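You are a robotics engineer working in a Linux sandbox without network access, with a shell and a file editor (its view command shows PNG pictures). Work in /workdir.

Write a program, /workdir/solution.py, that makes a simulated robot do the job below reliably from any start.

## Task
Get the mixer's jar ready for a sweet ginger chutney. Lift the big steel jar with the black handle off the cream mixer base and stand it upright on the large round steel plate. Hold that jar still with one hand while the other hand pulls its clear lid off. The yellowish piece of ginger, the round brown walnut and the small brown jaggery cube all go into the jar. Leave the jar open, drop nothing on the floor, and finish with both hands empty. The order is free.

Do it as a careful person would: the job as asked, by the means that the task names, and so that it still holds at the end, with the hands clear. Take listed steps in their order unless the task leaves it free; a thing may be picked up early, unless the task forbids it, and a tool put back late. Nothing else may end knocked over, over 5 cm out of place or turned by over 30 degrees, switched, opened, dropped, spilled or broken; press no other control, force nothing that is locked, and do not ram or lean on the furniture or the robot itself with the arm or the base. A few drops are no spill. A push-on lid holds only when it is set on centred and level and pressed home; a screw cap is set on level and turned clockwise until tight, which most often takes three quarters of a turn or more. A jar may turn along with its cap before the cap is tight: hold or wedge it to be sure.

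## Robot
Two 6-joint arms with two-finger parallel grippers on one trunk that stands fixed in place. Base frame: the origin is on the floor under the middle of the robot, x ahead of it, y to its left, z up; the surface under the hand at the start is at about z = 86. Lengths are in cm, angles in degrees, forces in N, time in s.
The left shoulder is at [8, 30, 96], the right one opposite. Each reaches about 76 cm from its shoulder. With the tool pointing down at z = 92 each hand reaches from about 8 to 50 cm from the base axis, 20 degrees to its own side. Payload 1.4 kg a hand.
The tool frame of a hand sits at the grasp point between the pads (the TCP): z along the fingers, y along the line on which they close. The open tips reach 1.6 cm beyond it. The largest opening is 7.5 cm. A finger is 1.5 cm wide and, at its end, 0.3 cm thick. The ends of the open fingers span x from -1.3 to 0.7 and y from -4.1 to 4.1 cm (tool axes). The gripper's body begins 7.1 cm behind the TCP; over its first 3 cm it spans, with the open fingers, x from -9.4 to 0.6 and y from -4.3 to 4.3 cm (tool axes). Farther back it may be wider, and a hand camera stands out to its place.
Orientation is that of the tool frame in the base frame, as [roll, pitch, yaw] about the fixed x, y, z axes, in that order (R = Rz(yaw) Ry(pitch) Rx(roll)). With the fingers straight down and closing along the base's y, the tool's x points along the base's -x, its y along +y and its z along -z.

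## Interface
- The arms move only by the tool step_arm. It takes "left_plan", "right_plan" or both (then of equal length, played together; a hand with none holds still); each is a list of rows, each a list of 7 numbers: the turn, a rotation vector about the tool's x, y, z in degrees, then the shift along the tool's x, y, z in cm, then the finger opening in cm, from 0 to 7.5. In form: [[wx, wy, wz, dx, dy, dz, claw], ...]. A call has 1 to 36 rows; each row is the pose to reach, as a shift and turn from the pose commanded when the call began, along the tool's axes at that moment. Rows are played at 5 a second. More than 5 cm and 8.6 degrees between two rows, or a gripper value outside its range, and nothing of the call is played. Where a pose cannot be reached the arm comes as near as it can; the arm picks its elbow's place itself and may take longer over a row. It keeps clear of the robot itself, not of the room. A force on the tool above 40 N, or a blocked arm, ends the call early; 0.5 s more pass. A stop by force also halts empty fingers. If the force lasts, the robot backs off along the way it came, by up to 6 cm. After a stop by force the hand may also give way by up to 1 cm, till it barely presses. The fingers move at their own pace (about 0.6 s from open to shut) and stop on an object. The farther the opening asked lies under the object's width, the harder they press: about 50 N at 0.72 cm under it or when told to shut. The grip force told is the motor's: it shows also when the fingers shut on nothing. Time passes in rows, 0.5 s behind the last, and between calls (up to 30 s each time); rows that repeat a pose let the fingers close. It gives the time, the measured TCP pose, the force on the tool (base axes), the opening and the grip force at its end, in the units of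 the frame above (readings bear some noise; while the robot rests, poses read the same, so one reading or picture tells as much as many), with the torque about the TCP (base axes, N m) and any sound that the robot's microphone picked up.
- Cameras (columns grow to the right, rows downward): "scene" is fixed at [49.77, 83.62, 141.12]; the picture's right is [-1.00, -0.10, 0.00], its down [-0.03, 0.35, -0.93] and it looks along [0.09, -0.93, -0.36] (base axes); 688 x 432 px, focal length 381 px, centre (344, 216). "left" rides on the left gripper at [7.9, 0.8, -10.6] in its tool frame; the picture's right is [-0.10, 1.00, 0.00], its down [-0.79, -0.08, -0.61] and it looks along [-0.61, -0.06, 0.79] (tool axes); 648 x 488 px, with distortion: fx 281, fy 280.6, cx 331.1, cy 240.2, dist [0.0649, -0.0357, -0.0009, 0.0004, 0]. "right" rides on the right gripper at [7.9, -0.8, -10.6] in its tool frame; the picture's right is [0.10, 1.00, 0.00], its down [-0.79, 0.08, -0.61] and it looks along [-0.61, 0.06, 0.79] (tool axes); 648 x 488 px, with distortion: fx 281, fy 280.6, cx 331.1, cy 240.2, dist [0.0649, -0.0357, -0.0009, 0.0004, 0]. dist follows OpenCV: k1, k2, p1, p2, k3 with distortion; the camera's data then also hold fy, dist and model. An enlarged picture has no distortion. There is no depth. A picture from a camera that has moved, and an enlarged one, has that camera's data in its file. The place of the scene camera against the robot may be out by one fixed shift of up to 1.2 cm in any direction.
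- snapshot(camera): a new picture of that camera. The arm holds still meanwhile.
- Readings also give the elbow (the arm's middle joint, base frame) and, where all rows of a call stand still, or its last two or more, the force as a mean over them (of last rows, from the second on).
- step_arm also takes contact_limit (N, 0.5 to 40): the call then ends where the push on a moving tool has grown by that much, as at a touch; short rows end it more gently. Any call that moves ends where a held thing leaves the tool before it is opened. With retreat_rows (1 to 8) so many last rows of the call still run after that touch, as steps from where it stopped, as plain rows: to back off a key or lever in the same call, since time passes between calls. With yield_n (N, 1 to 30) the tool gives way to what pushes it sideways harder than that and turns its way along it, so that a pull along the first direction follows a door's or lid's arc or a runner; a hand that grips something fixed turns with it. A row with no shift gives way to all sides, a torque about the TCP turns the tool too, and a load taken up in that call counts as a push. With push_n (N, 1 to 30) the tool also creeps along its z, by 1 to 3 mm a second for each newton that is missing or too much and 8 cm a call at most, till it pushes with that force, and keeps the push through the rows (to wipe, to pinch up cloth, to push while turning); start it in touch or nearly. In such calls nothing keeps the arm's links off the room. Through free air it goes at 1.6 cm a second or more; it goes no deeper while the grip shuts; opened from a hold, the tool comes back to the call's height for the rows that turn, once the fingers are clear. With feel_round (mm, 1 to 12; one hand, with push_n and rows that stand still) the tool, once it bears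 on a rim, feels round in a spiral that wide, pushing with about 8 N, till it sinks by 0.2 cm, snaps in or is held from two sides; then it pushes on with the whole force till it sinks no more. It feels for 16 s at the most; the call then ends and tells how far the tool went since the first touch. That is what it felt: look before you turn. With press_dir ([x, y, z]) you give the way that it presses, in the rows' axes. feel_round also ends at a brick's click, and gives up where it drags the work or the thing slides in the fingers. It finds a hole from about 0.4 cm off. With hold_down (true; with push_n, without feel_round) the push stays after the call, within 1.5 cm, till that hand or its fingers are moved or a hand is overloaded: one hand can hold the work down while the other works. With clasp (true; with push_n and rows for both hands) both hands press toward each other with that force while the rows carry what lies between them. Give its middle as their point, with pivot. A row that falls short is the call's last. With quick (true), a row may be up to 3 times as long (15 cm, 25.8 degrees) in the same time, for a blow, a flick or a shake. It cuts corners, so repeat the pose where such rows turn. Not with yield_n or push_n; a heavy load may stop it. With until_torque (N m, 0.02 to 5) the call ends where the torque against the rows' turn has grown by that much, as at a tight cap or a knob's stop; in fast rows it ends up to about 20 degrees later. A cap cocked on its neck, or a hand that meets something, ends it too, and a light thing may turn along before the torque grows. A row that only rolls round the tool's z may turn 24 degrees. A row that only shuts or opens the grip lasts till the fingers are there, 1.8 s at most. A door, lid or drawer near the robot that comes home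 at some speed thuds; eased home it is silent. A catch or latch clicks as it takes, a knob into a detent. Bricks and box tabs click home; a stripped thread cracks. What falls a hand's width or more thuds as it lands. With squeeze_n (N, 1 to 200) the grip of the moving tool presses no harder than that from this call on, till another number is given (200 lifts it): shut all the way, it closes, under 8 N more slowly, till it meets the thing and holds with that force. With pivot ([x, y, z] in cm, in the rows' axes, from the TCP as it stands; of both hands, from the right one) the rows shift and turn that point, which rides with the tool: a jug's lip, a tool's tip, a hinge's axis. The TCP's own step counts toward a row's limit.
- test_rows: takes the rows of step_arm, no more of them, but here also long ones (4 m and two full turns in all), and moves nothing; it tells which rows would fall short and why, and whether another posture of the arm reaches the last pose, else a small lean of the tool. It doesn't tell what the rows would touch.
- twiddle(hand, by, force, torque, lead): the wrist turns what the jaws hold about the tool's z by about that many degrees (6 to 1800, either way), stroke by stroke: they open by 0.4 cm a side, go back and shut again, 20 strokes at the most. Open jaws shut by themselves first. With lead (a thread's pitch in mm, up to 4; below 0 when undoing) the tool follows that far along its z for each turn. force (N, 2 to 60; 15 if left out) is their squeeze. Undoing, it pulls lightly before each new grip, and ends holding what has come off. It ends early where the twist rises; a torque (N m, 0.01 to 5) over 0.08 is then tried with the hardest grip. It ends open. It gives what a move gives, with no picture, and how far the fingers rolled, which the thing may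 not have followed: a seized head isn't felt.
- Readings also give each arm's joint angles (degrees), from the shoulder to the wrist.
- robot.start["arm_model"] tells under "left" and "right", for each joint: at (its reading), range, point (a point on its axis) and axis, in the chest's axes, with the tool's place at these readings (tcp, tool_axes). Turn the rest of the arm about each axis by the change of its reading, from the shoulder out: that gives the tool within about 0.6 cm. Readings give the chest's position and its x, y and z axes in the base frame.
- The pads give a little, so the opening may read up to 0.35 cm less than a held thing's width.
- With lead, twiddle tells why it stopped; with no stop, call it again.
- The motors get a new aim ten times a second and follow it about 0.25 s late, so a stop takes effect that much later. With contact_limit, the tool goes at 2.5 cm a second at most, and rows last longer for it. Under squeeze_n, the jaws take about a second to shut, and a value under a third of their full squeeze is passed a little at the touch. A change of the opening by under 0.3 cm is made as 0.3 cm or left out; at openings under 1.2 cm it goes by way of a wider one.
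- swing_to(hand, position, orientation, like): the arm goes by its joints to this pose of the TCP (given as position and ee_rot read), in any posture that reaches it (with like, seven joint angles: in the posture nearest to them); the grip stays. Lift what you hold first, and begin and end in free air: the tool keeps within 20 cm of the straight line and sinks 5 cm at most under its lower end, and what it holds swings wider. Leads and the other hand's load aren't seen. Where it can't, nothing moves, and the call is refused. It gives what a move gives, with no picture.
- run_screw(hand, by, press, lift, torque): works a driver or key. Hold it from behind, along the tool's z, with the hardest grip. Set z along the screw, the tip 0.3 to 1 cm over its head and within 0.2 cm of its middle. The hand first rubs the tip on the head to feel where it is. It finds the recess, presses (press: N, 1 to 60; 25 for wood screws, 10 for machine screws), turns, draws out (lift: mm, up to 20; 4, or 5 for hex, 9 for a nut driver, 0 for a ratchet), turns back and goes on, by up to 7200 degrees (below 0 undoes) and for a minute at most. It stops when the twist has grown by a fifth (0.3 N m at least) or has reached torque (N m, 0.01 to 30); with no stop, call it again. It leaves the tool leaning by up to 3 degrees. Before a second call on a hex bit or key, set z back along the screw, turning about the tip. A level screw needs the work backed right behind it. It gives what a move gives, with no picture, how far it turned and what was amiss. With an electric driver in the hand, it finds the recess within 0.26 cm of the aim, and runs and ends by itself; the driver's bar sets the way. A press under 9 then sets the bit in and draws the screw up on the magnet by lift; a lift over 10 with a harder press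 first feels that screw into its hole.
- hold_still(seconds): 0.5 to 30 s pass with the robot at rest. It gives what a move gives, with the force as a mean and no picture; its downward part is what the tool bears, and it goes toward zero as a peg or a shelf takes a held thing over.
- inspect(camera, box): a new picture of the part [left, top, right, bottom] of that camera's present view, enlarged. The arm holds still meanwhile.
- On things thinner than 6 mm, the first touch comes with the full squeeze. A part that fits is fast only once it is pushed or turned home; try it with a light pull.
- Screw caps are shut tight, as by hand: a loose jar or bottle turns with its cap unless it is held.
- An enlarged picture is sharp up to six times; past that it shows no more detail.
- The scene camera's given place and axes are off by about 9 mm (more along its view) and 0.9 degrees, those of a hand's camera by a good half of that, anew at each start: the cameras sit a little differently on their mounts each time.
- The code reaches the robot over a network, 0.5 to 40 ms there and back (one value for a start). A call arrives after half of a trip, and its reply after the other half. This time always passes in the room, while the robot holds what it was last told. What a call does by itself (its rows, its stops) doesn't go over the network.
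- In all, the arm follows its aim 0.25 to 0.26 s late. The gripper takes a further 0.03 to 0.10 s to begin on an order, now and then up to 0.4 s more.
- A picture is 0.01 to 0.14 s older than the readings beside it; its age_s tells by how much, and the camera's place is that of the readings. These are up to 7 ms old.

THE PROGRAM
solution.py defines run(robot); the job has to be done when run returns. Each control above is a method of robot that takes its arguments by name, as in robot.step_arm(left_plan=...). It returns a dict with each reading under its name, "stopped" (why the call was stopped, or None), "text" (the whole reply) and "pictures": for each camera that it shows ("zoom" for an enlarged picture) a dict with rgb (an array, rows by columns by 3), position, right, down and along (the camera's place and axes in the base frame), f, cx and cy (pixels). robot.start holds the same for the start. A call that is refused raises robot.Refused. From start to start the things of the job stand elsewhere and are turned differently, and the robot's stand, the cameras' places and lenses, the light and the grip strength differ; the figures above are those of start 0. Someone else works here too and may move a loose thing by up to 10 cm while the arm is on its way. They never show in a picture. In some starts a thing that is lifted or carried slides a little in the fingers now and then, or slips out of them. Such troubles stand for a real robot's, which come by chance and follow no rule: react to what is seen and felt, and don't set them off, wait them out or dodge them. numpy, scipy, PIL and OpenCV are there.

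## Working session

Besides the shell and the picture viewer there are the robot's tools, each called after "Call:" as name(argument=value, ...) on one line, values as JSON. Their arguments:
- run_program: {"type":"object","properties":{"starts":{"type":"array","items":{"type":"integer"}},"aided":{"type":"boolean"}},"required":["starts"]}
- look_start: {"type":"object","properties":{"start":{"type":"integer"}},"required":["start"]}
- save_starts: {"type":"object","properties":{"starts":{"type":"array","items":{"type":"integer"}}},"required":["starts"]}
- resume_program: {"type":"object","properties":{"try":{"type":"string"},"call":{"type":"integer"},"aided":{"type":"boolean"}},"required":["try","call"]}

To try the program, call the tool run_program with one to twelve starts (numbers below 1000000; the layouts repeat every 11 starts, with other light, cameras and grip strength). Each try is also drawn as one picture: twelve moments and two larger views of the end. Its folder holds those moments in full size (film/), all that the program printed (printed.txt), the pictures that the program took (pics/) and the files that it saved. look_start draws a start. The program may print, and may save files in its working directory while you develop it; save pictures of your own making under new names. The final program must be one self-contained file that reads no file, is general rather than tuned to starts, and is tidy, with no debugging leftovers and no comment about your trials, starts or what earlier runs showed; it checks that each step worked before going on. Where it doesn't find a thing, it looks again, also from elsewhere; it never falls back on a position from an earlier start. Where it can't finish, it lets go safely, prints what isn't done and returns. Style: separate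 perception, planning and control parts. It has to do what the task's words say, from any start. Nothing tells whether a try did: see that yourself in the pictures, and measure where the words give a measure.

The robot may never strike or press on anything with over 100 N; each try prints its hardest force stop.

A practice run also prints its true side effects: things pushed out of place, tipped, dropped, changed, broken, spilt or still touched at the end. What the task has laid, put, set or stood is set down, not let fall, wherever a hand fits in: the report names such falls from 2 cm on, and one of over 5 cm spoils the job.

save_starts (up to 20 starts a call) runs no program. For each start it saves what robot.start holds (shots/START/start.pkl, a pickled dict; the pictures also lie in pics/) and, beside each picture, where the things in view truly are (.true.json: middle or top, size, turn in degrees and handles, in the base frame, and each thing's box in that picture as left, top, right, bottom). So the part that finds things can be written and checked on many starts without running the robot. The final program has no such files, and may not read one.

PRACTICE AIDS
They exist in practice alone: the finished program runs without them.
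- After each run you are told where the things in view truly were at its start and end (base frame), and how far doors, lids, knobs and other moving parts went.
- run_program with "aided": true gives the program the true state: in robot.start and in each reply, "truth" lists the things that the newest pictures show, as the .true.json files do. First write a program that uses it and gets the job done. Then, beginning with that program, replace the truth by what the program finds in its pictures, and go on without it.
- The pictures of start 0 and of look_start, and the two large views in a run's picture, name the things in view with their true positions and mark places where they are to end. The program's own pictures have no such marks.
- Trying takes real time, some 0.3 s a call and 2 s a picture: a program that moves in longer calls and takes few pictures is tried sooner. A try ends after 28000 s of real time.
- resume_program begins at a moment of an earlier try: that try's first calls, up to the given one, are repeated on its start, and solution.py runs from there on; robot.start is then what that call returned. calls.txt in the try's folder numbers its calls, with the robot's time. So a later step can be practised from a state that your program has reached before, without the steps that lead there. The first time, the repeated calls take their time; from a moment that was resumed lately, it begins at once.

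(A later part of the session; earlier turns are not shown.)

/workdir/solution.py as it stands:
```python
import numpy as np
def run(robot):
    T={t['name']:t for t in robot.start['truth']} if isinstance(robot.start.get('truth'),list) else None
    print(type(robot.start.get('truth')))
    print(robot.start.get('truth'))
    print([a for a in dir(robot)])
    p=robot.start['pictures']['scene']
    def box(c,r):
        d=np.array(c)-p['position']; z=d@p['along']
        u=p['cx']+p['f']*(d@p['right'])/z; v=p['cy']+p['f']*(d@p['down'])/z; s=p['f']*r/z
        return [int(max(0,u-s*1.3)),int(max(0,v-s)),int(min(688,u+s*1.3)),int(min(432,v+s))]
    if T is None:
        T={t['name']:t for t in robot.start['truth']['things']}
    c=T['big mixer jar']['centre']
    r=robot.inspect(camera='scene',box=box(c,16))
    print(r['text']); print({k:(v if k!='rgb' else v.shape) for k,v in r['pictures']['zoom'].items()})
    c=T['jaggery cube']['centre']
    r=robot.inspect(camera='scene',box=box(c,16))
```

```bash
cd /workdir
mkdir -p exp; cat > tools/base.py <<'E'
import numpy as np, pickle
from scipy.spatial.transform import Rotation as Rot
BASE={'left':np.array([6.,30,96]),'right':np.array([6.,-30,96])}
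LO=np.array([-145,-88,14.5,-88,-88,-118.]);HI=np.array([145,118,175,88,88,118.])
def Rz(a): return Rot.from_euler('z',a,degrees=True).as_matrix()
def Ry(a): return Rot.from_euler('y',a,degrees=True).as_matrix()
T0=np.array([[0,0,1.],[0,1,0],[-1,0,0]])
def tool(head,pitch,roll=0): return Rz(head)@Ry(pitch)@T0@Rz(roll)
def fk(h,q):
    A=Rz(q[0]); p=BASE[h]+A@[2,0,0]
    A=A@Ry(q[1]); p=p+A@[0,0,26.4]
    A=A@Ry(q[2]-90); p=p+A@[24.5,0,6]
    A=A@Ry(q[3]); p=p+A@[7.4,0,0]
    A=A@Rz(q[4])@T0@Rz(q[5]); return p+A@[4.4,0,16.62],A
def ik(h,p,R):
    c=p-R@[4.4,0,16.62]-BASE[h]
    q1=np.degrees(np.arctan2(c[1],c[0])); M=Rz(-q1)@R; z=M[:,2]
    psi=np.degrees(np.arcsin(z[1])); th=np.arctan2(-z[2],z[0])
    r=np.hypot(c[0],c[1])-2-7.4*np.cos(th); hh=c[2]+7.4*np.sin(th)
    d=np.hypot(r,hh); L=np.hypot(24.5,6)
    ce=(d*d-26.4**2-L*L)/(2*26.4*L)
    if abs(ce)>1: return None
    e=np.arccos(ce); q2=np.degrees(np.arctan2(r,hh)-np.arctan2(L*np.sin(e),26.4+L*np.cos(e)))
    q3=np.degrees(e+np.arctan2(6,24.5)); th=np.degrees(th)
    N=(Ry(th)@Rz(psi)@T0).T@M
    q=np.array([q1,q2,q3,th-(q2+q3-90),psi,np.degrees(np.arctan2(N[1,0],N[0,0]))])
    return q if np.all(q>=LO) and np.all(q<=HI) else None
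def dirv(a): return np.array([np.cos(np.radians(a)),np.sin(np.radians(a)),0])
UP=np.array([0,0,1.])
np.set_printoptions(precision=1,suppress=True,linewidth=200)
class Bot:
    def __init__(s,robot,cmd=None):
        s.r=robot; s.last=robot.start; s.log=[]
        s.cmd={h:s.pose(h) for h in BASE}; s.claw={h:s.last[h+'_finger_gap'] if s.last[h+'_grasp_force']<5 else 0 for h in BASE}
        s.claw={h:min(7.5,max(0,c)) for h,c in s.claw.items()}
        s.T={}; s.note(robot.start)
    def note(s,r):
        for t in r.get('truth') or []: s.T[t['name']]=t
    def pose(s,h): return np.array(s.last[h+'_position']),Rot.from_euler('xyz',s.last[h+'_ee_rot'],degrees=True).as_matrix()
    def play(s,h,poses,claw=None,tag='',**kw):
        if claw is not None: s.claw[h]=claw
        for i in range(0,len(poses),36):
            p0,R0=s.cmd[h]; ch=poses[i:i+36]
            rows=[[*map(float,Rot.from_matrix(R0.T@R).as_rotvec(degrees=True)),*map(float,R0.T@(p-p0)),float(s.claw[h])] for p,R in ch]
            r=s.r.step_arm(**{h+'_plan':rows},**kw); s.last=r; s.note(r); s.cmd[h]=ch[-1]
            if r['stopped']: break
        p,R=s.pose(h)
        extra=[l for l in r['text'].split('\n') if not l.startswith(('left_','right_','chest','time_s'))]
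        print(tag,h[0],'p',p,'err',p-s.cmd[h][0],Rot.from_matrix(R@s.cmd[h][1].T).as_rotvec(degrees=True),'F',r[h+'_ft_force'],'M',r[h+'_moment'],'gap',r[h+'_finger_gap'],r[h+'_grasp_force'],r['stopped'] or '',extra or '')
        if r['stopped']: s.cmd[h]=s.pose(h)
        return r
    def line(s,h,p,R=None,v=2.5,**kw):
        p0,R0=s.cmd[h]; R=R0 if R is None else R; p=np.array(p,float)
        w=Rot.from_matrix(R@R0.T).as_rotvec()
        n=int(max(np.linalg.norm(p-p0)/v,np.degrees(np.linalg.norm(w))/(v*2))*1.5)+1
        t=np.arange(1,n+1)/n; t=t*t*(3-2*t)
        return s.play(h,[(p0+a*(p-p0),Rot.from_rotvec(w*a).as_matrix()@R0) for a in t],**kw)
    def joint(s,h,p,R,**kw):
        q0=ik(h,*s.cmd[h]); q1=ik(h,np.array(p,float),R); assert q1 is not None,('unreach',p)
        P=[fk(h,q0+(q1-q0)*a) for a in np.linspace(0,1,21)]
        m=max(max(np.linalg.norm(a[0]-b[0])/4.5,np.degrees(Rot.from_matrix(a[1].T@b[1]).magnitude())/8) for a,b in zip(P,P[1:]))
        n=int(m*20*1.5)+1; t=np.arange(1,n+1)/n; t=t*t*(3-2*t)
        return s.play(h,[fk(h,q0+(q1-q0)*a) for a in t],**kw)
    def fix(s,h,p,R,n=1,**kw):
        for _ in range(n):
            pm,Rm=s.pose(h); pc,Rc=s.cmd[h]
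            s.line(h,pc+p-pm,R@Rm.T@Rc,tag='fix',**kw)
    def grip(s,h,c,**kw): return s.play(h,[s.cmd[h]]*2,claw=c,tag='grip',**kw)
    def keep(s,r,cam):
        s.note(r); pic=list(r['pictures'].values())[0]
        s.log.append(dict(cam=cam,pic=pic,truth=r.get('truth'),read={k:v for k,v in s.last.items() if k not in('pictures','truth','text')}))
        pickle.dump(s.log,open('log.pkl','wb')); return pic
    def snap(s,cam): return s.keep(s.r.snapshot(camera=cam),cam)
    def zoom(s,c,rad):
        if not hasattr(s,'sc'): s.sc=(s.r.start.get('pictures') or {}).get('scene') or s.snap('scene')
        p=s.sc; d=np.array(c)-p['position']; z=d@p['along']
        u=p['cx']+p['f']*(d@p['right'])/z; v=p['cy']+p['f']*(d@p['down'])/z; k=p['f']*rad/z
        return s.keep(s.r.inspect(camera='scene',box=[int(max(0,u-k*1.59)),int(max(0,v-k)),int(min(688,u+k*1.59)),int(min(432,v+k))]),'zoom')
    def show(s,*names):
        for n in names:
            t=s.T.get(n); print('  T',n,t and [t[k] for k in('centre','yaw','tilt','foot_top_z')])
    def jar(s):
        t=s.T['big mixer jar']; c=np.array(t['centre'])-2.55*dirv(t['yaw']); c[2]-=7.5; return c,t['yaw']
E
cat > exp/e1.py <<'E'
def run(robot):
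    b=Bot(robot); h='right'
    print(robot.test_rows(left_plan=[[0,0,0,0,0,-5,7.5],[0,0,0,-60,0,-5,7.5]])['text'])
    b.zoom([40,30,96],13)
    b.line('left',[36,32,105]); b.line(h,[34,-30,104])
    c,yaw=b.jar(); b.zoom(c+9*UP,11)
    R=tool(yaw-90,15); g=c+10.8*dirv(yaw)+9.6*UP
    b.joint(h,g-14*R[:,2],R); b.fix(h,g-14*R[:,2],R); b.snap(h)
    b.line(h,b.cmd[h][0]+8*R[:,2],claw=4.8); b.fix(h,g-6*R[:,2],R); b.snap(h); b.zoom(g,12)
    b.line(h,b.cmd[h][0]+6.8*R[:,2],v=1); b.snap(h); b.zoom(g,12); b.show('big mixer jar')
    b.grip(h,0); b.snap(h); b.zoom(g,12); b.show('big mixer jar')
    b.line(h,b.cmd[h][0]+6*UP,v=1,tag='lift'); b.snap(h); b.zoom(g,16); b.show('big mixer jar')
    print(robot.hold_still(seconds=1)['text'])
E
cat tools/base.py exp/e1.py > solution.py
cat > tools/mont.py <<'E'
import sys,glob
from PIL import Image,ImageDraw
d=sys.argv[1]; cols=int(sys.argv[2]); w=int(sys.argv[3]); sel=sys.argv[4:]
fs=sorted(f for f in glob.glob(d+'/pics/*.png') if not f.split('/')[-1].startswith('000'))
if sel:
    if sel[0].isalpha(): fs=[f for f in fs if any(s in f.split('/')[-1] for s in sel)]
    else: fs=[fs[int(i)] for i in sel]
h=int(w*.7); im=Image.new('RGB',(cols*w,h*((len(fs)+cols-1)//cols)))
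for i,f in enumerate(fs):
    a=Image.open(f); a.thumbnail((w,h)); ImageDraw.Draw(a).text((2,2),f.split('/')[-1],fill=(255,255,0)); im.paste(a,(i%cols*w,i//cols*h))
im.save('/workdir/v/a.png'); print(len(fs))
E
```

```text
(no output)
```

Call:
run_program(starts=[0], aided=true)

```text
start 0: the program crashed; ended at 5 s after 5 calls; force stops 0; side effects: none; picture: runs/005_start0/film.png
truly, at the start (base frame, cm): big mixer jar middle [63.9, -25.5, 108.5], turned 116.0 degrees; steel plate middle [57.9, -0.2, 86.8], turned 176.0 degrees; ginger middle [77.3, 14.8, 87.1], turned -114.0 degrees; walnut middle [54.1, 31.6, 87.5], turned 63.0 degrees; jaggery cube middle [67.8, 14.4, 87.1], turned -87.0 degrees; mixer grinder middle [65.2, -27.7, 94.2], turned 116.0 degrees; spice top drawer middle [59.7, -40.9, 66.4], slid to 0.0 (shut 0.0, open 40.0); mixer grinder cord middle [73.7, -28.5, 86.9]; mixer speed knob middle [75.4, -22.7, 91.9], turned to -60.0 degrees (shut -60.0, open 60.0); plate top drawer middle [62.8, 15.0, 63.1], slid to 0.0 (shut 0.0, open 40.0); big mixer jar lid middle [65.0, -27.8, 118.0], turned 116.0 degrees; lime middle [77.3, 40.1, 87.8], turned -61.0 degrees; steel tumbler middle [79.9, 27.3, 90.3], turned 176.0 degrees; lime middle [77.2, 45.6, 88.0], turned -49.0 degrees; spice third drawer middle [59.7, -40.9, 49.8], slid to 0.0 (shut 0.0, open 40.0)
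truly, at the end (base frame, cm): big mixer jar middle [63.9, -25.5, 108.5], turned 116.0 degrees; steel plate middle [57.9, -0.2, 86.8], turned 176.0 degrees; ginger middle [77.3, 14.8, 87.1], turned -114.0 degrees; walnut middle [54.1, 31.6, 87.5], turned 63.0 degrees; jaggery cube middle [67.8, 14.4, 87.1], turned -87.0 degrees; mixer grinder middle [65.2, -27.7, 94.2], turned 116.0 degrees; big mixer jar lid middle [65.0, -27.8, 118.0], turned 116.0 degrees; mixer grinder cord middle [73.7, -28.5, 86.9]; mixer speed knob middle [75.4, -22.7, 91.9], turned to -60.0 degrees (shut -60.0, open 60.0); lime middle [77.3, 40.1, 87.8], turned -61.0 degrees; steel tumbler middle [79.9, 27.3, 90.3], turned 176.0 degrees
truly, parts that move: spice top drawer slides from 0 (shut) to 400 (open) mm: 0 at the start, 0 to 0 on the way, 0 at the end; mixer speed knob turns from -60 (shut) to 60 (open) degrees: -60 at the start, -60 to -60 on the way, -60 at the end; plate top drawer slides from 0 (shut) to 400 (open) mm: 0 at the start, 0 to 0 on the way, 0 at the end; spice third drawer slides from 0 (shut) to 400 (open) mm: 0 at the start, 0 to 0 on the way, 0 at the end
left hand would fall short: row 2 (row 2: joint 4 at its end (1 is at the shoulder); short by 50.5 cm and 0.0 degrees; no clear posture reaches the last pose from here)
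 l p [ 36.7  31.5 101.8] err [ 0.7 -0.5 -3.2] [0.  0.8 0.1] F [-1.5, -0.9, -2.6] M [-0.01, -0.1, 0.0] gap 7.49 0.1  ['left hand out of reach, approached as far as the arm can: row 9 (row 9: joint 4 at its end (1 is at the shoulder); short by 1.3 cm and 0.0 degrees)', "left joints allow a turn about the tool's z of: [120.0, -120.0]"]
 r p [ 34.4 -29.9 102.4] err [ 0.4  0.1 -1.6] [-0.   0.6 -0. ] F [0.4, -0.3, -3.0] M [-0.03, -0.01, -0.06] gap 7.49 0.1  ['right hand out of reach, approached as far as the arm can: row 9 (row 9: joint 4 at its end (1 is at the shoulder); short by 0.8 cm and 0.0 degrees)', "right joints allow a turn about the tool's z of: [120.0, -120.0]"]
Traceback (most recent call last):
  File "solution.py", line 91, in run
    b.joint(h,g-14*R[:,2],R); b.fix(h,g-14*R[:,2],R); b.snap(h)
    ~~~~~~~^^^^^^^^^^^^^^^^^
  File "solution.py", line 60, in joint
    P=[fk(h,q0+(q1-q0)*a) for a in np.linspace(0,1,21)]
                ~~^~~
TypeError: unsupported operand type(s) for -: 'float' and 'NoneType'
```

```bash
cd /workdir; sed -i "s/b.line('left',\[36,32,105\]); b.line(h,\[34,-30,104\])/b.joint('left',[38,32,106],tool(0,60)); b.joint(h,[36,-30,104],tool(0,60))/" exp/e1.py; sed -i "s/'chest','time_s'))/'chest','time_s','left joints','right joints'))/" tools/base.py; cat tools/base.py exp/e1.py > solution.py
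```

```text
(no output)
```

Call:
run_program(starts=[0], aided=true)

```text
start 0: the program ran to its end; ended at 18 s after 22 calls; force stops 0; side effects: mixer jar is still touched; picture: runs/006_start0/film.png
truly, at the start (base frame, cm): big mixer jar middle [63.9, -25.5, 108.5], turned 116.0 degrees; steel plate middle [57.9, -0.2, 86.8], turned 176.0 degrees; ginger middle [77.3, 14.8, 87.1], turned -114.0 degrees; walnut middle [54.1, 31.6, 87.5], turned 63.0 degrees; jaggery cube middle [67.8, 14.4, 87.1], turned -87.0 degrees; mixer grinder middle [65.2, -27.7, 94.2], turned 116.0 degrees; spice top drawer middle [59.7, -40.9, 66.4], slid to 0.0 (shut 0.0, open 40.0); mixer grinder cord middle [73.7, -28.5, 86.9]; mixer speed knob middle [75.4, -22.7, 91.9], turned to -60.0 degrees (shut -60.0, open 60.0); plate top drawer middle [62.8, 15.0, 63.1], slid to 0.0 (shut 0.0, open 40.0); big mixer jar lid middle [65.0, -27.8, 118.0], turned 116.0 degrees; lime middle [77.3, 40.1, 87.8], turned -61.0 degrees; steel tumbler middle [79.9, 27.3, 90.3], turned 176.0 degrees; lime middle [77.2, 45.6, 88.0], turned -49.0 degrees; spice third drawer middle [59.7, -40.9, 49.8], slid to 0.0 (shut 0.0, open 40.0)
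truly, at the end (base frame, cm): big mixer jar middle [64.3, -25.4, 109.1], turned 114.0 degrees; steel plate middle [57.9, -0.2, 86.8], turned 176.0 degrees; ginger middle [77.3, 14.8, 87.1], turned -114.0 degrees; walnut middle [54.1, 31.6, 87.5], turned 63.0 degrees; jaggery cube middle [67.8, 14.4, 87.1], turned -87.0 degrees; big mixer jar lid middle [66.1, -27.9, 118.4], turned 114.0 degrees; mixer grinder middle [65.2, -27.7, 94.2], turned 116.0 degrees; mixer speed knob middle [75.4, -22.7, 91.9], turned to -60.0 degrees (shut -60.0, open 60.0); mixer grinder cord middle [73.7, -28.5, 86.9]; mixer grinder plug middle [90.4, -23.3, 88.1], turned 180.0 degrees; lime middle [77.3, 40.1, 87.8], turned -61.0 degrees; steel tumbler middle [79.9, 27.3, 90.3], turned 176.0 degrees; lime middle [77.2, 45.6, 88.0], turned -49.0 degrees
truly, parts that move: spice top drawer slides from 0 (shut) to 400 (open) mm: 0 at the start, 0 to 0 on the way, 0 at the end; mixer speed knob turns from -60 (shut) to 60 (open) degrees: -60 at the start, -60 to -60 on the way, -60 at the end; plate top drawer slides from 0 (shut) to 400 (open) mm: 0 at the start, 0 to 0 on the way, 0 at the end; spice third drawer slides from 0 (shut) to 400 (open) mm: 0 at the start, 0 to 0 on the way, 0 at the end
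left hand would fall short: row 2 (row 2: joint 4 at its end (1 is at the shoulder); short by 50.5 cm and 0.0 degrees; no clear posture reaches the last pose from here)
 l p [ 38.2  31.9 105.8] err [ 0.2 -0.1 -0.2] [-0.1  0.2  0.1] F [5.2, -1.0, 4.9] M [-0.02, -0.03, 0.04] gap 7.49 0.1  
 r p [ 36.3 -29.9 104. ] err [0.3 0.1 0. ] [-0.1  0.2  0.3] F [3.2, 0.0, 2.8] M [0.03, -0.04, -0.05] gap 7.49 0.1  
 r p [ 48.1 -23.9 114. ] err [ 0.   0.1 -0.3] [ 0.2  1.  -0.2] F [-0.2, 1.0, -0.2] M [0.03, 0.05, -0.02] gap 7.49 0.0  
fix r p [ 48.2 -24.  114.3] err [ 0.1  0.1 -0.2] [ 0.1  0.8 -0.1] F [5.2, 0.7, 3.5] M [-0.05, 0.09, 0.02] gap 7.49 0.1  
 r p [ 54.7 -20.7 112.1] err [-0.3 -0.  -0.3] [-0.1  0.7 -0. ] F [-5.3, -0.9, -2.0] M [-0.02, 0.06, 0.05] gap 4.79 0.1  
fix r p [ 55.1 -20.7 112.2] err [-0.3 -0.1 -0.3] [-0.3  0.5  0.2] F [-5.1, -0.4, -2.7] M [-0.04, 0.04, 0.01] gap 4.79 0.0  
 r p [ 60.8 -17.6 110.9] err [-0.5  0.1  0.2] [-0.2  0.1  0.7] F [-6.4, -0.1, -1.3] M [-0.07, -0.04, -0.02] gap 4.79 0.1  
  T big mixer jar [[64.2, -25.1, 108.5], 112.0, 0, [101.0, 116.0]]
grip r p [ 60.9 -17.7 110.9] err [-0.5  0.   0.3] [-0.2 -0.   0.4] F [-4.8, -0.1, 0.2] M [-0.01, -0.12, -0.05] gap 1.55 49.8  
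  T big mixer jar [[64.2, -25.0, 108.5], 111.0, 0, [101.0, 116.0]]
lift r p [ 60.9 -18.1 112.2] err [-0.4 -0.3 -4.5] [-1.   7.4 -0.6] F [-9.6, -1.3, -11.7] M [0.29, -0.16, 0.22] gap 1.55 49.8  
  T big mixer jar [[64.3, -25.4, 109.1], 114.0, 5, [100.6, 117.5]]
time_s: 18.0
left_position: [38.22, 31.93, 105.83]
left_ee_rot: [-179.9, 29.8, -179.9]
left_ft_force: [3.7, -0.2, 1.7]
left_mean force: [3.36, -0.48, 2.46]
left_moment: [0.0, -0.01, 0.04]
left_finger_gap: 7.49
left_grasp_force: 0.1
left_joint angles: [-4.0, -4.8, 0.0, 93.4, 61.6, 88.0, -3.4]
left_elbow: [5.81, 30.01, 122.31]
right_position: [60.88, -18.06, 112.2]
right_ee_rot: [174.5, 68.5, -159.8]
right_ft_force: [-4.7, -1.2, -9.1]
right_mean force: [-4.66, -0.96, -8.76]
right_moment: [0.27, -0.1, 0.15]
right_finger_gap: 1.55
right_grasp_force: 50.0
right_joint angles: [7.6, 20.4, 0.0, 73.3, 18.8, 72.9, -4.8]
right_elbow: [17.11, -28.51, 120.81]
chest position: [0.02, 0.01, 95.99]
chest axes: [[1.0, 0.0, -0.0001], [0.0, 1.0, 0.0001], [0.0001, -0.0001, 1.0]]
```

```bash
cd /workdir; python3 tools/mont.py runs/006_start0 3 620
```

```text
11
```

View /workdir/v/a.png

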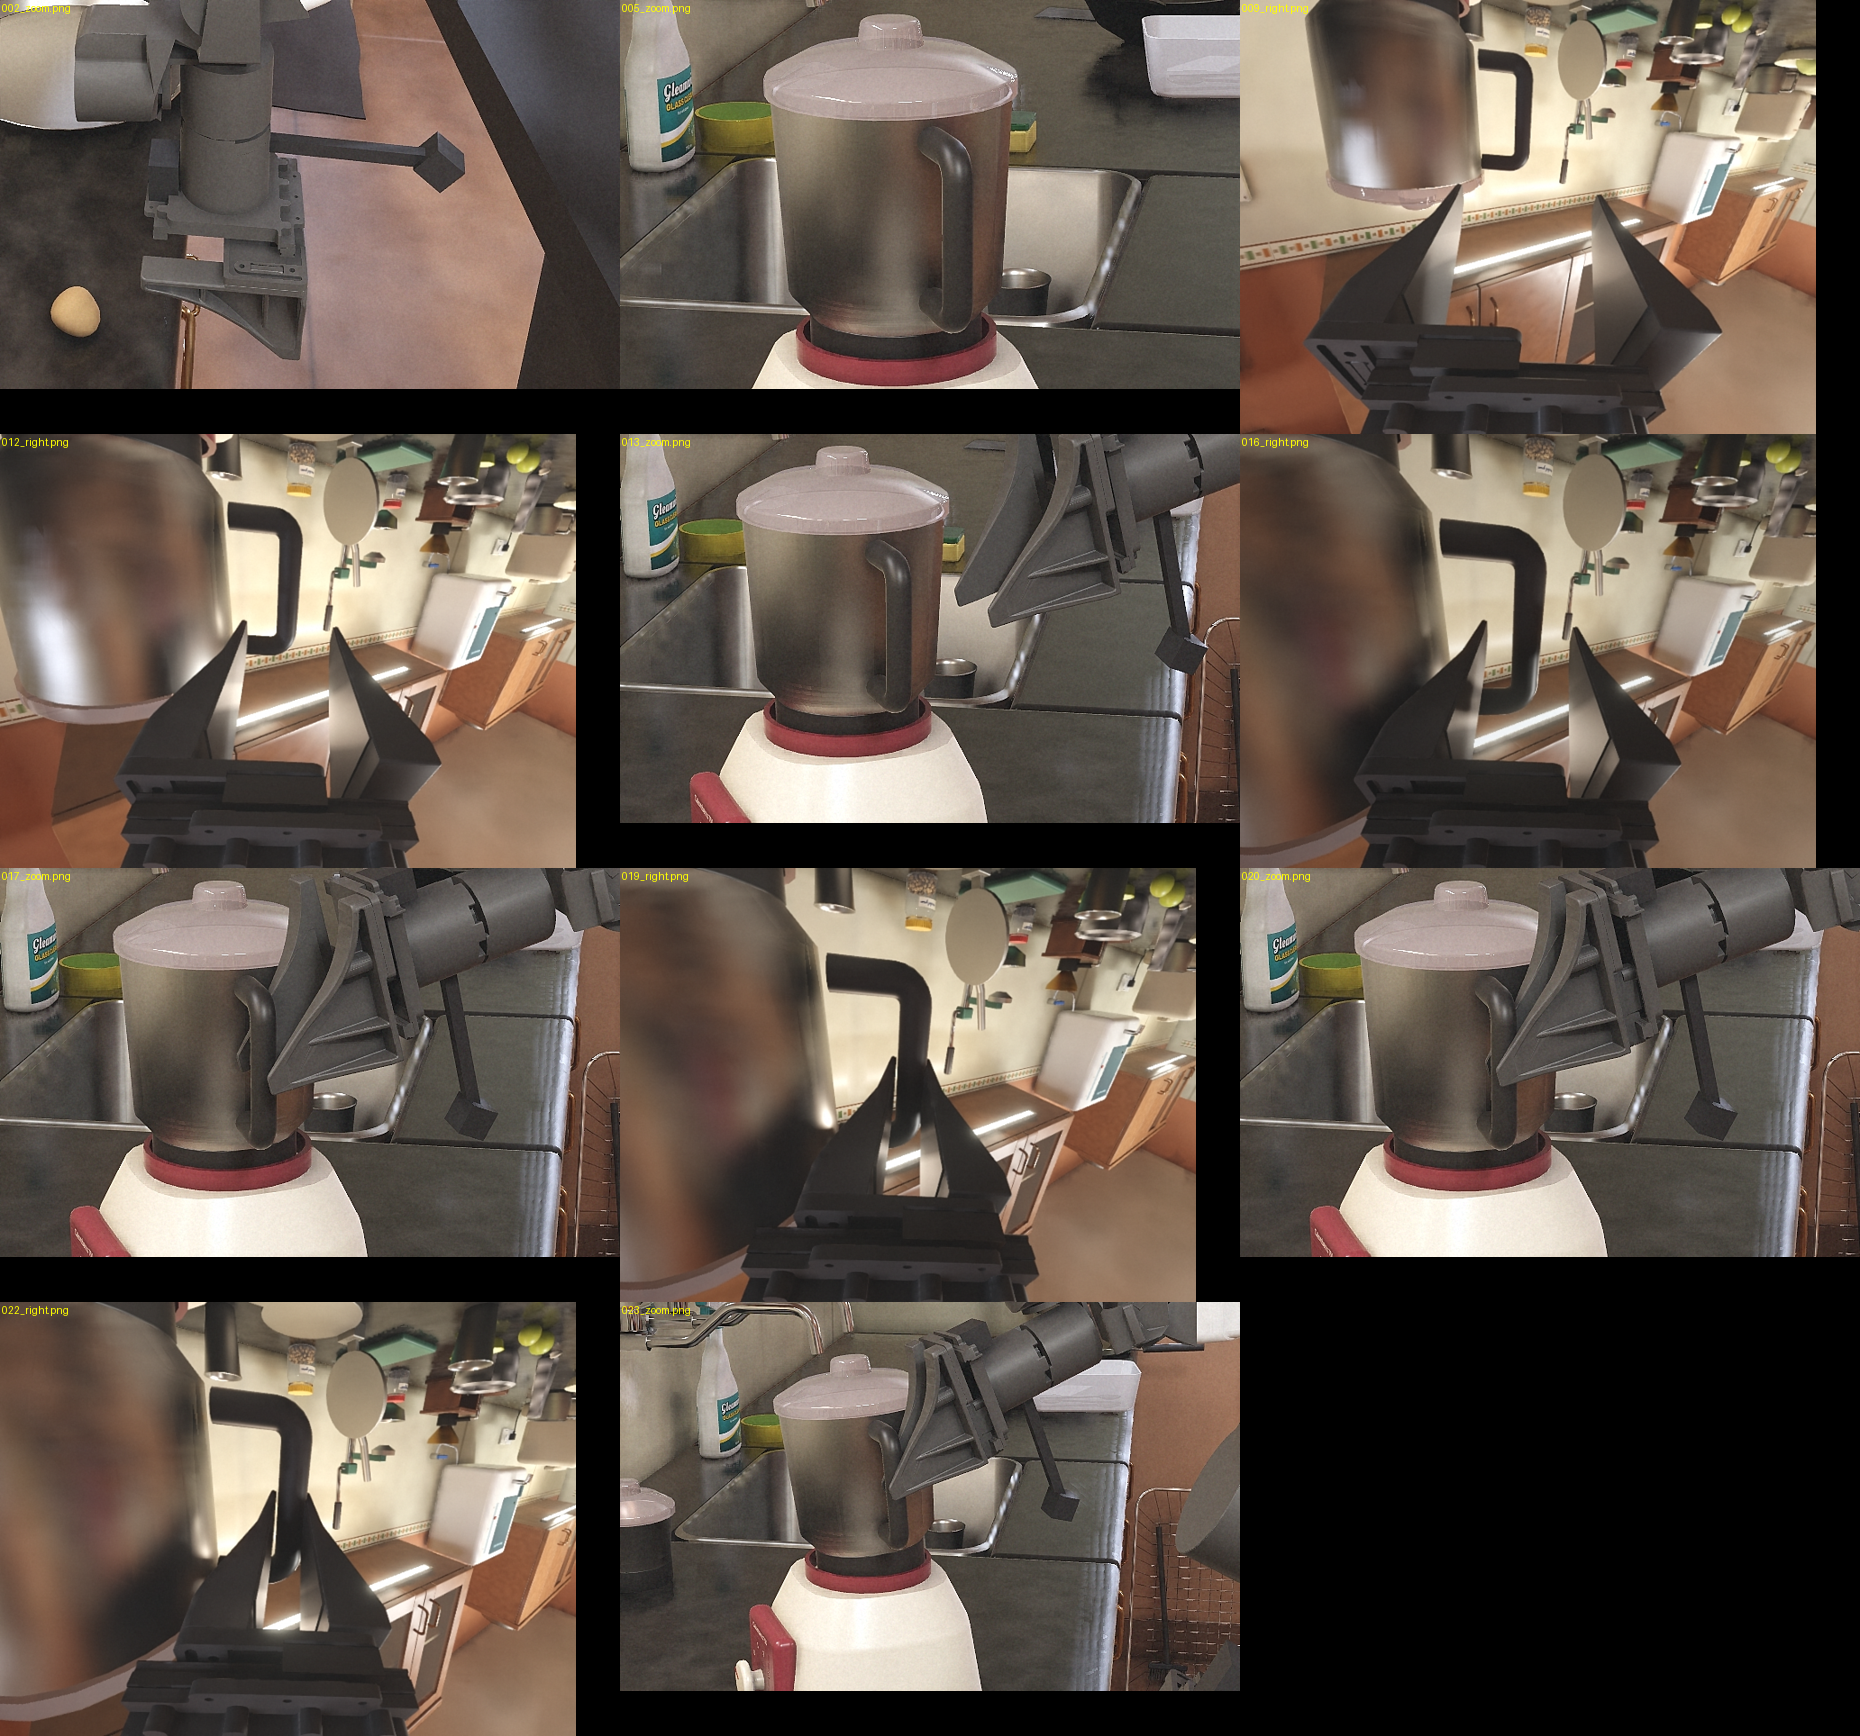

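```bash
cd /workdir; cat >> tools/base.py <<'E'
def jac(h,q,off=np.zeros(3)):
    p0,R0=fk(h,q); J=np.zeros((6,6))
    for i in range(6):
        d=np.zeros(6); d[i]=.01; p,R=fk(h,q+d)
        J[:3,i]=(p+R@off-p0-R0@off)/100/np.radians(.01); J[3:,i]=Rot.from_matrix(R@R0.T).as_rotvec()/np.radians(.01)
    return J
def qread(b,h):
    a=b.last[h+'_joint angles']; s=1 if h=='right' else -1
    return np.array([s*a[0],a[1],a[3],a[4],-s*(a[5]-90),s*a[6]])
E
cat > exp/e2.py <<'E'
def run(robot):
    b=Bot(robot); h='right'
    b.joint('left',[38,36,106],tool(10,60)); b.joint(h,[36,-30,104],tool(0,60))
    c,yaw=b.jar()
    R=tool(yaw-90,10); g=c+10.8*dirv(yaw)+8.3*UP
    b.joint(h,g-10*R[:,2],R,claw=4.8)
    b.line(h,g+.8*R[:,2],v=1.5)
    b.grip(h,0); b.zoom(g,12); b.show('big mixer jar')
    off=R.T@(c+7*UP-g)
    def rep():
        q=qread(b,h); print('   dq',ik(h,*b.cmd[h])-q,'chk',ik(h,*b.pose(h))-q,'arm',jac(h,q,off)[2]*100)
    rep(); p0,R0=b.pose(h)
    for dz in (2,3,4,4,4,4):
        b.fix(h,p0+dz*UP,R0,v=1.5); rep()
    b.snap(h); b.zoom(g,16); b.show('big mixer jar')
    pl=np.array(b.T['steel plate']['centre']); pl[2]=86.3
    R1=Rz(11)@R0; p1=pl+Rz(11)@(p0-c)
    pm,Rm=b.pose(h); pc,Rc=b.cmd[h]
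    b.line(h,pc+[p1[0],p1[1],pm[2]]-pm,Rz(11)@Rc,v=2); rep()
    b.fix(h,p1+3*UP,R1,n=2,v=2); rep(); b.snap(h); b.zoom(p1,16); b.show('big mixer jar')
    b.fix(h,p1+.5*UP,R1,v=1); rep()
    b.line(h,p1,R1,v=1); rep(); b.zoom(p1,16); b.show('big mixer jar')
    b.grip(h,4.5); b.line(h,p1-10*R1[:,2]); b.snap(h); b.zoom(p1,16); b.show('big mixer jar','steel plate')
E
cat tools/base.py exp/e2.py > solution.py
```

```text
(no output)
```

Call:
run_program(starts=[0], aided=true)

```text
start 0: the program ran to its end; ended at 34 s after 26 calls; force stops 0; side effects: none; picture: runs/007_start0/film.png
truly, at the start (base frame, cm): big mixer jar middle [63.9, -25.5, 108.5], turned 116.0 degrees; steel plate middle [57.9, -0.2, 86.8], turned 176.0 degrees; ginger middle [77.3, 14.8, 87.1], turned -114.0 degrees; walnut middle [54.1, 31.6, 87.5], turned 63.0 degrees; jaggery cube middle [67.8, 14.4, 87.1], turned -87.0 degrees; mixer grinder middle [65.2, -27.7, 94.2], turned 116.0 degrees; spice top drawer middle [59.7, -40.9, 66.4], slid to 0.0 (shut 0.0, open 40.0); mixer grinder cord middle [73.7, -28.5, 86.9]; mixer speed knob middle [75.4, -22.7, 91.9], turned to -60.0 degrees (shut -60.0, open 60.0); plate top drawer middle [62.8, 15.0, 63.1], slid to 0.0 (shut 0.0, open 40.0); big mixer jar lid middle [65.0, -27.8, 118.0], turned 116.0 degrees; lime middle [77.3, 40.1, 87.8], turned -61.0 degrees; steel tumbler middle [79.9, 27.3, 90.3], turned 176.0 degrees; lime middle [77.2, 45.6, 88.0], turned -49.0 degrees; spice third drawer middle [59.7, -40.9, 49.8], slid to 0.0 (shut 0.0, open 40.0)
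truly, at the end (base frame, cm): big mixer jar middle [56.8, 2.8, 93.9], turned 129.0 degrees; steel plate middle [57.9, -0.2, 86.8], turned 176.0 degrees; ginger middle [77.3, 14.8, 87.1], turned -114.0 degrees; walnut middle [54.1, 31.6, 87.5], turned 63.0 degrees; jaggery cube middle [67.8, 14.4, 87.1], turned -87.0 degrees; big mixer jar lid middle [58.4, 0.8, 103.4], turned 129.0 degrees; mixer grinder middle [65.2, -27.7, 94.2], turned 116.0 degrees; plate top drawer middle [62.8, 15.0, 63.1], slid to 0.0 (shut 0.0, open 40.0); mixer speed knob middle [75.4, -22.7, 91.9], turned to -60.0 degrees (shut -60.0, open 60.0); lime middle [77.3, 40.1, 87.8], turned -61.0 degrees; lime middle [77.2, 45.6, 88.0], turned -49.0 degrees; mixer grinder cord middle [73.7, -28.5, 86.9]; steel tumbler middle [79.9, 27.3, 90.3], turned 176.0 degrees
truly, parts that move: spice top drawer slides from 0 (shut) to 400 (open) mm: 0 at the start, 0 to 0 on the way, 0 at the end; mixer speed knob turns from -60 (shut) to 60 (open) degrees: -60 at the start, -60 to -60 on the way, -60 at the end; plate top drawer slides from 0 (shut) to 400 (open) mm: 0 at the start, 0 to 0 on the way, 0 at the end; spice third drawer slides from 0 (shut) to 400 (open) mm: 0 at the start, 0 to 0 on the way, 0 at the end; puri press lid turns from 0 (shut) to 105 (open) degrees: 105 at the start, 105 to 105 on the way, 105 at the end
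 F [-7.0, -1.0, -8.3] M [0.28, 0.04, -0.04] gap 1.58 50.0  
   dq [ 0.3 -1.4 -2.5 -6.1  0.6 -1.5] chk [ 0.1  0.1 -0.1  0.1 -0.1  0. ] arm [ -0.  -56.9 -49.9 -24.7  -1.3 -10.3]
fix r p [ 60.9 -17.6 112.5] err [-0.5 -0.1 -6.6] [ 0.6 12.5 -0.7] F [-7.8, -0.9, -8.8] M [0.36, 0.19, -0.05] gap 1.58 49.2  
   dq [ 0.2 -1.8 -2.3 -7.5  0.2 -2.4] chk [ 0.   0.1 -0.  -0.1 -0.1  0. ] arm [ -0.  -57.5 -50.4 -25.2  -1.1 -10.4]
fix r p [ 61.1 -17.6 113. ] err [-0.2  0.1 -6.9] [ 1.  12.9 -0.1] F [7.4, -0.6, -3.7] M [0.43, 0.38, 0.05] gap 1.58 50.0  
   dq [ 0.1 -2.4 -1.9 -7.3 -0.1 -2.8] chk [ 0.   0.   0.   0.   0.1 -0. ] arm [ -0.  -57.7 -50.7 -25.5  -1.  -10.6]
fix r p [ 61.  -17.8 113.4] err [ 0.   0.3 -6.9] [ 1.  12.6  0.3] F [3.8, 0.3, -4.3] M [0.43, 0.23, 0.0] gap 1.58 50.4  
   dq [ 0.2 -3.  -1.4 -7.3 -0.7 -2.7] chk [ 0.  -0.   0.  -0.1  0.   0. ] arm [  0.  -57.6 -50.8 -25.5  -1.  -10.7]
  T big mixer jar [[64.6, -25.0, 112.1], 117.0, 2, [104.3, 119.9]]
 r p [ 51.5   8.4 114.8] err [-0.3 -0.  -5.4] [-3.8  8.4  0.1] F [-4.2, -3.3, -7.2] M [0.39, 0.22, -0.01] gap 1.58 50.1  
   dq [ 0.1 -1.1 -2.3 -5.7 -0.5 -2.7] chk [-0.  -0.   0.1 -0.1 -0.1  0.1] arm [ -0.  -56.7 -47.4 -22.2  -1.8 -11.1]
fix r p [51.1  8.4 98.5] err [-1.  -0.3 -4.6] [-3.9  7.8  0.4] F [-0.5, -0.8, -4.0] M [0.32, 0.22, -0.03] gap 1.58 49.7  
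fix r p [51.5  8.5 96.6] err [-1.4 -0.5 -5.6] [-4.6  8.7  0.4] F [-6.6, -4.2, -3.6] M [0.3, 0.31, 0.01] gap 1.58 49.8  
   dq [-0.2 -1.3 -2.2 -6.3 -0.4 -2.2] chk [ 0.   0.  -0.  -0.1  0.1  0. ] arm [ -0.  -56.6 -43.2 -21.7  -2.4 -10.6]
  T big mixer jar [[56.3, 2.2, 95.3], 128.0, 0, [87.7, 102.8]]
fix r p [52.   8.9 95.7] err [-1.3 -0.3 -5. ] [-4.1  8.3  0.4] F [-4.8, -3.4, -1.5] M [0.27, 0.34, -0.02] gap 1.58 49.7  
   dq [-0.3 -1.1 -1.5 -6.5 -0.3 -2.3] chk [-0.  0. -0.  0. -0.  0.] arm [ -0.  -57.3 -42.9 -22.   -2.  -10.7]
 r p [51.7  8.9 95.1] err [-0.1  0.2  0.5] [0.3 0.1 0.4] F [-1.1, -0.3, 0.8] M [-0.04, 0.2, -0.07] gap 1.58 50.4  
   dq [-0.2  0.5  0.3 -0.7 -0.3 -0.2] chk [-0.  -0.  -0.1  0.1  0.   0. ] arm [  0.  -57.2 -42.7 -22.   -2.1 -10.6]
  T big mixer jar [[56.7, 2.6, 94.0], 128.0, 1, [86.3, 101.7]]
grip r p [51.6  9.  95.1] err [-0.2  0.3  0.5] [0.3 0.1 0.6] F [0.3, -0.4, -0.1] M [0.0, 0.02, -0.02] gap 4.46 0.0  
 r p [44.   2.9 96. ] err [ 0.1  0.1 -0.4] [-0.7  0.6  0.1] F [2.5, 1.8, -1.4] M [0.0, 0.03, 0.03] gap 4.46 0.0  
  T big mixer jar [[56.8, 2.8, 93.9], 129.0, 0, [86.4, 101.4]]
  T steel plate [[57.9, -0.2, 86.8], 176.0, 0, [86.0, 87.6]]
```

```bash
cd /workdir
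cat >> tools/base.py <<'E'
K=np.array([80,80,80,10,10,10.])
def loadq(h,q,F,at):
    p,R=fk(h,q); return np.degrees(jac(h,q,R.T@(at-p))[:3].T@F/K)
def both(b,P,**kw):
    args={}
    for h,ch in P.items():
        p0,R0=b.cmd[h]
        args[h+'_plan']=[[*map(float,Rot.from_matrix(R0.T@R).as_rotvec(degrees=True)),*map(float,R0.T@(p-p0)),float(b.claw[h])] for p,R in ch]; b.cmd[h]=ch[-1]
    r=b.r.step_arm(**args,**kw); b.last=r
    extra=[l for l in r['text'].split('\n') if not l.startswith(('left_','right_','chest','time_s','left joints','right joints'))]
    for h in P: print('  ',h[0],b.pose(h)[0],'err',b.pose(h)[0]-b.cmd[h][0],'F',r[h+'_ft_force'],'gap',r[h+'_finger_gap'],end='')
    print(' ',r['stopped'] or '',extra or '')
    return r
E
cat > exp/e3.py <<'E'
def run(robot):
    b=Bot(robot); b.snap('scene'); c,yaw=b.jar()
    k=c+18.9*UP; Rr=tool(40,45); g=k-.5*dirv(40)
    b.line('right',b.cmd['right'][0]+[-3,-8,14]); b.joint('right',g-6*Rr[:,2],Rr,claw=7); b.snap('right')
    Rl=tool(yaw-180,15); gl=c+10.8*dirv(yaw)+10*UP
    b.joint('left',gl-9*Rl[:,2],Rl,claw=6); b.snap('left'); b.line('left',gl+1.2*Rl[:,2],v=1.5); b.grip('left',0)
    b.line('right',g,v=1); b.zoom(c+13*UP,13); b.grip('right',0); b.snap('right'); b.snap('left')
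    q0={h:qread(b,h) for h in BASE}
    for F in np.arange(2,27,2):
        P={h:[fk(h,q0[h]+loadq(h,q0[h],UP*s*f,k)) for f in (F-1,F)] for h,s in (('left',-1),('right',1))}
        print(F,end=''); r=both(b,P)
        if F%4==0: b.zoom(c+13*UP,18); b.show('big mixer jar')
        if r['stopped'] or b.pose('right')[0][2]-b.pose('left')[0][2]>15: break
    b.zoom(c+13*UP,22); b.show('big mixer jar','big mixer jar lid')
E
cat tools/base.py exp/e3.py > solution.py
```

```text
(no output)
```

Call:
resume_program(try="007_start0", call=26, aided=true)

```text
start 0: the program crashed; ended at 36 s after 2 calls; force stops 0; side effects: none; picture: runs/008_start0/film.png
truly, at the start (base frame, cm): big mixer jar middle [63.9, -25.5, 108.5], turned 116.0 degrees; steel plate middle [57.9, -0.2, 86.8], turned 176.0 degrees; ginger middle [77.3, 14.8, 87.1], turned -114.0 degrees; walnut middle [54.1, 31.6, 87.5], turned 63.0 degrees; jaggery cube middle [67.8, 14.4, 87.1], turned -87.0 degrees; mixer grinder middle [65.2, -27.7, 94.2], turned 116.0 degrees; spice top drawer middle [59.7, -40.9, 66.4], slid to 0.0 (shut 0.0, open 40.0); mixer grinder cord middle [73.7, -28.5, 86.9]; mixer speed knob middle [75.4, -22.7, 91.9], turned to -60.0 degrees (shut -60.0, open 60.0); plate top drawer middle [62.8, 15.0, 63.1], slid to 0.0 (shut 0.0, open 40.0); big mixer jar lid middle [65.0, -27.8, 118.0], turned 116.0 degrees; lime middle [77.3, 40.1, 87.8], turned -61.0 degrees; steel tumbler middle [79.9, 27.3, 90.3], turned 176.0 degrees; lime middle [77.2, 45.6, 88.0], turned -49.0 degrees; spice third drawer middle [59.7, -40.9, 49.8], slid to 0.0 (shut 0.0, open 40.0)
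truly, at the end (base frame, cm): big mixer jar middle [56.8, 2.8, 93.9], turned 129.0 degrees; steel plate middle [57.9, -0.2, 86.8], turned 176.0 degrees; ginger middle [77.3, 14.8, 87.1], turned -114.0 degrees; walnut middle [54.1, 31.6, 87.5], turned 63.0 degrees; jaggery cube middle [67.8, 14.4, 87.1], turned -87.0 degrees; big mixer jar lid middle [58.4, 0.8, 103.4], turned 129.0 degrees; mixer grinder middle [65.2, -27.7, 94.2], turned 116.0 degrees; mixer speed knob middle [75.4, -22.7, 91.9], turned to -60.0 degrees (shut -60.0, open 60.0); lime middle [77.3, 40.1, 87.8], turned -61.0 degrees; lime middle [77.2, 45.6, 88.0], turned -49.0 degrees
truly, parts that move: spice top drawer slides from 0 (shut) to 400 (open) mm: 0 at the start, 0 to 0 on the way, 0 at the end; mixer speed knob turns from -60 (shut) to 60 (open) degrees: -60 at the start, -60 to -60 on the way, -60 at the end; plate top drawer slides from 0 (shut) to 400 (open) mm: 0 at the start, 0 to 0 on the way, 0 at the end; spice third drawer slides from 0 (shut) to 400 (open) mm: 0 at the start, 0 to 0 on the way, 0 at the end; puri press lid turns from 0 (shut) to 105 (open) degrees: 105 at the start, 105 to 105 on the way, 105 at the end
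 r p [ 40.8  -5.2 109.6] err [-0.3 -0.1 -0.3] [ 0.4  0.  -0.2] F [0.4, 1.1, -3.2] M [0.06, -0.05, -0.06] gap 4.46 0.1  
Traceback (most recent call last):
  File "solution.py", line 109, in run
    b.line('right',b.cmd['right'][0]+[-3,-8,14]); b.joint('right',g-6*Rr[:,2],Rr,claw=7); b.snap('right')
                                                  ~~~~~~~^^^^^^^^^^^^^^^^^^^^^^^^^^^^^^^
  File "solution.py", line 59, in joint
    q0=ik(h,*s.cmd[h]); q1=ik(h,np.array(p,float),R); assert q1 is not None,('unreach',p)
                                                             ^^^^^^^^^^^^^^
AssertionError: ('unreach', array([ 54.8,  -2.2, 109.5]))
```

```bash
cd /workdir; sed -i "s/k=c+18.9\*UP; Rr=tool(40,45); g=k-.5\*dirv(40)/k=c+18.7*UP; Rr=tool(35,28); g=k/" exp/e3.py; cat tools/base.py exp/e3.py > solution.py
```

```text
(no output)
```

Call:
resume_program(try="007_start0", call=26, aided=true)

```text
start 0: the program ran to its end; ended at 55 s after 22 calls; force stops 0; side effects: mixer jar/cap is still touched; mixer jar is still touched; picture: runs/009_start0/film.png
truly, at the start (base frame, cm): big mixer jar middle [63.9, -25.5, 108.5], turned 116.0 degrees; steel plate middle [57.9, -0.2, 86.8], turned 176.0 degrees; ginger middle [77.3, 14.8, 87.1], turned -114.0 degrees; walnut middle [54.1, 31.6, 87.5], turned 63.0 degrees; jaggery cube middle [67.8, 14.4, 87.1], turned -87.0 degrees; mixer grinder middle [65.2, -27.7, 94.2], turned 116.0 degrees; spice top drawer middle [59.7, -40.9, 66.4], slid to 0.0 (shut 0.0, open 40.0); mixer grinder cord middle [73.7, -28.5, 86.9]; mixer speed knob middle [75.4, -22.7, 91.9], turned to -60.0 degrees (shut -60.0, open 60.0); plate top drawer middle [62.8, 15.0, 63.1], slid to 0.0 (shut 0.0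, open 40.0); big mixer jar lid middle [65.0, -27.8, 118.0], turned 116.0 degrees; lime middle [77.3, 40.1, 87.8], turned -61.0 degrees; steel tumbler middle [79.9, 27.3, 90.3], turned 176.0 degrees; lime middle [77.2, 45.6, 88.0], turned -49.0 degrees; spice third drawer middle [59.7, -40.9, 49.8], slid to 0.0 (shut 0.0, open 40.0)
truly, at the end (base frame, cm): big mixer jar middle [55.0, 5.6, 94.1], turned 135.0 degrees; steel plate middle [57.9, -0.2, 87.0], turned 176.0 degrees; ginger middle [77.3, 14.8, 87.1], turned -114.0 degrees; walnut middle [54.1, 31.6, 87.5], turned 63.0 degrees; jaggery cube middle [67.8, 14.4, 87.1], turned -87.0 degrees; big mixer jar lid middle [59.6, 1.8, 114.9], turned 127.0 degrees; plate top drawer middle [62.8, 15.0, 63.1], slid to 0.0 (shut 0.0, open 40.0); steel tumbler middle [79.9, 27.3, 90.3], turned 176.0 degrees; mixer grinder middle [65.2, -27.7, 94.2], turned 116.0 degrees; mixer speed knob middle [75.4, -22.7, 91.9], turned to -60.0 degrees (shut -60.0, open 60.0); lime middle [77.3, 40.1, 87.8], turned -61.0 degrees; puri press lid middle [94.6, 14.8, 100.7], turned to 105.0 degrees (shut 0.0, open 105.0); puri press middle [93.7, 2.2, 87.8], turned -94.0 degrees
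truly, parts that move: spice top drawer slides from 0 (shut) to 400 (open) mm: 0 at the start, 0 to 0 on the way, 0 at the end; mixer speed knob turns from -60 (shut) to 60 (open) degrees: -60 at the start, -60 to -60 on the way, -60 at the end; plate top drawer slides from 0 (shut) to 400 (open) mm: 0 at the start, 0 to 0 on the way, 0 at the end; spice third drawer slides from 0 (shut) to 400 (open) mm: 0 at the start, 0 to 0 on the way, 0 at the end; puri press lid turns from 0 (shut) to 105 (open) degrees: 105 at the start, 105 to 105 on the way, 105 at the end
 r p [ 40.8  -5.2 109.6] err [-0.3 -0.1 -0.3] [ 0.4  0.  -0.2] F [0.4, 1.1, -3.2] M [0.06, -0.05, -0.06] gap 4.46 0.1  
 r p [ 53.5  -2.4 108.6] err [-0.5 -0.2  0.7] [ 1.1 -1.3 -0.1] F [-6.1, -3.7, -3.4] M [0.05, -0.03, -0.02] gap 6.98 0.1  
 l p [46.1 16.1 99.4] err [-0.   0.2  0.7] [ 0.2 -0.7  0.7] F [-0.1, 2.4, 2.9] M [0.01, 0.12, 0.03] gap 6.01 0.1  
 l p [52.   8.6 96.2] err [-0.4  0.2  0.1] [ 0.5 -0.3  0.1] F [-4.0, 1.4, 0.6] M [-0.01, 0.0, -0.06] gap 6.01 0.0  
grip l p [52.   8.5 96.3] err [-0.3  0.2  0.2] [0.  0.3 0.3] F [-3.8, 2.5, -0.2] M [-0.11, 0.19, -0.07] gap 1.48 49.9  
 r p [ 58.1   0.5 106.1] err [-0.3 -0.4  1. ] [ 1.1 -1.2  0. ] F [-5.0, -2.8, -2.8] M [-0.01, -0.07, 0.03] gap 6.98 0.1  
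grip r p [ 58.    0.7 106.1] err [-0.4 -0.2  1. ] [ 1.1 -1.   0.3] F [-2.3, -1.6, -0.1] M [-0.05, 0.14, 0.1] gap 3.1 50.0  
2   l [51.9  8.5 96.2] err [ 0.7 -0.4  2.1] F [5.0, 0.0, 2.2] gap 1.44   r [ 58.    0.5 106.3] err [-0.5 -0.4 -2. ] F [6.0, 3.3, 0.4] gap 3.06   
4   l [51.9  8.6 96.1] err [ 1.7 -0.7  4.1] F [3.7, -1.3, 4.2] gap 1.44   r [ 58.1   0.5 106.3] err [-0.8 -0.6 -4.1] F [-2.9, -0.5, -5.1] gap 3.06   
  T big mixer jar [[56.9, 2.8, 93.9], 127.0, 0, [86.3, 101.5]]
6   l [51.9  8.6 96. ] err [ 2.8 -1.1  6. ] F [0.9, 0.6, 5.6] gap 1.44   r [ 58.1   0.6 106.4] err [-1.  -0.7 -6.2] F [2.3, 2.3, -4.5] gap 3.06   
8   l [51.8  8.8 95.7] err [ 3.9 -1.4  7.7] F [2.7, -0.8, 8.9] gap 1.44   r [ 58.1   0.6 106.5] err [-1.2 -0.8 -8.4] F [5.2, 3.3, -5.3] gap 3.06   
  T big mixer jar [[56.9, 2.9, 93.9], 127.0, 1, [86.3, 101.5]]
10   l [49.8  9.9 91.7] err [ 3.2 -0.7  5.5] F [1.7, -1.7, 6.9] gap 1.51   r [ 58.5   1.1 116.8] err [-0.8 -0.4 -0.4] F [-2.3, -1.0, -1.2] gap 3.06   ['heard: pop']
  T big mixer jar [[54.9, 5.7, 94.1], 135.0, 32, [82.5, 105.7]]
  T big mixer jar lid [[59.5, 1.8, 114.8], 127.0, 18, [110.4, 119.1]]
```

```bash
cd /workdir; python3 tools/mont.py runs/009_start0 3 560 zoom left right
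```

```text
9
```

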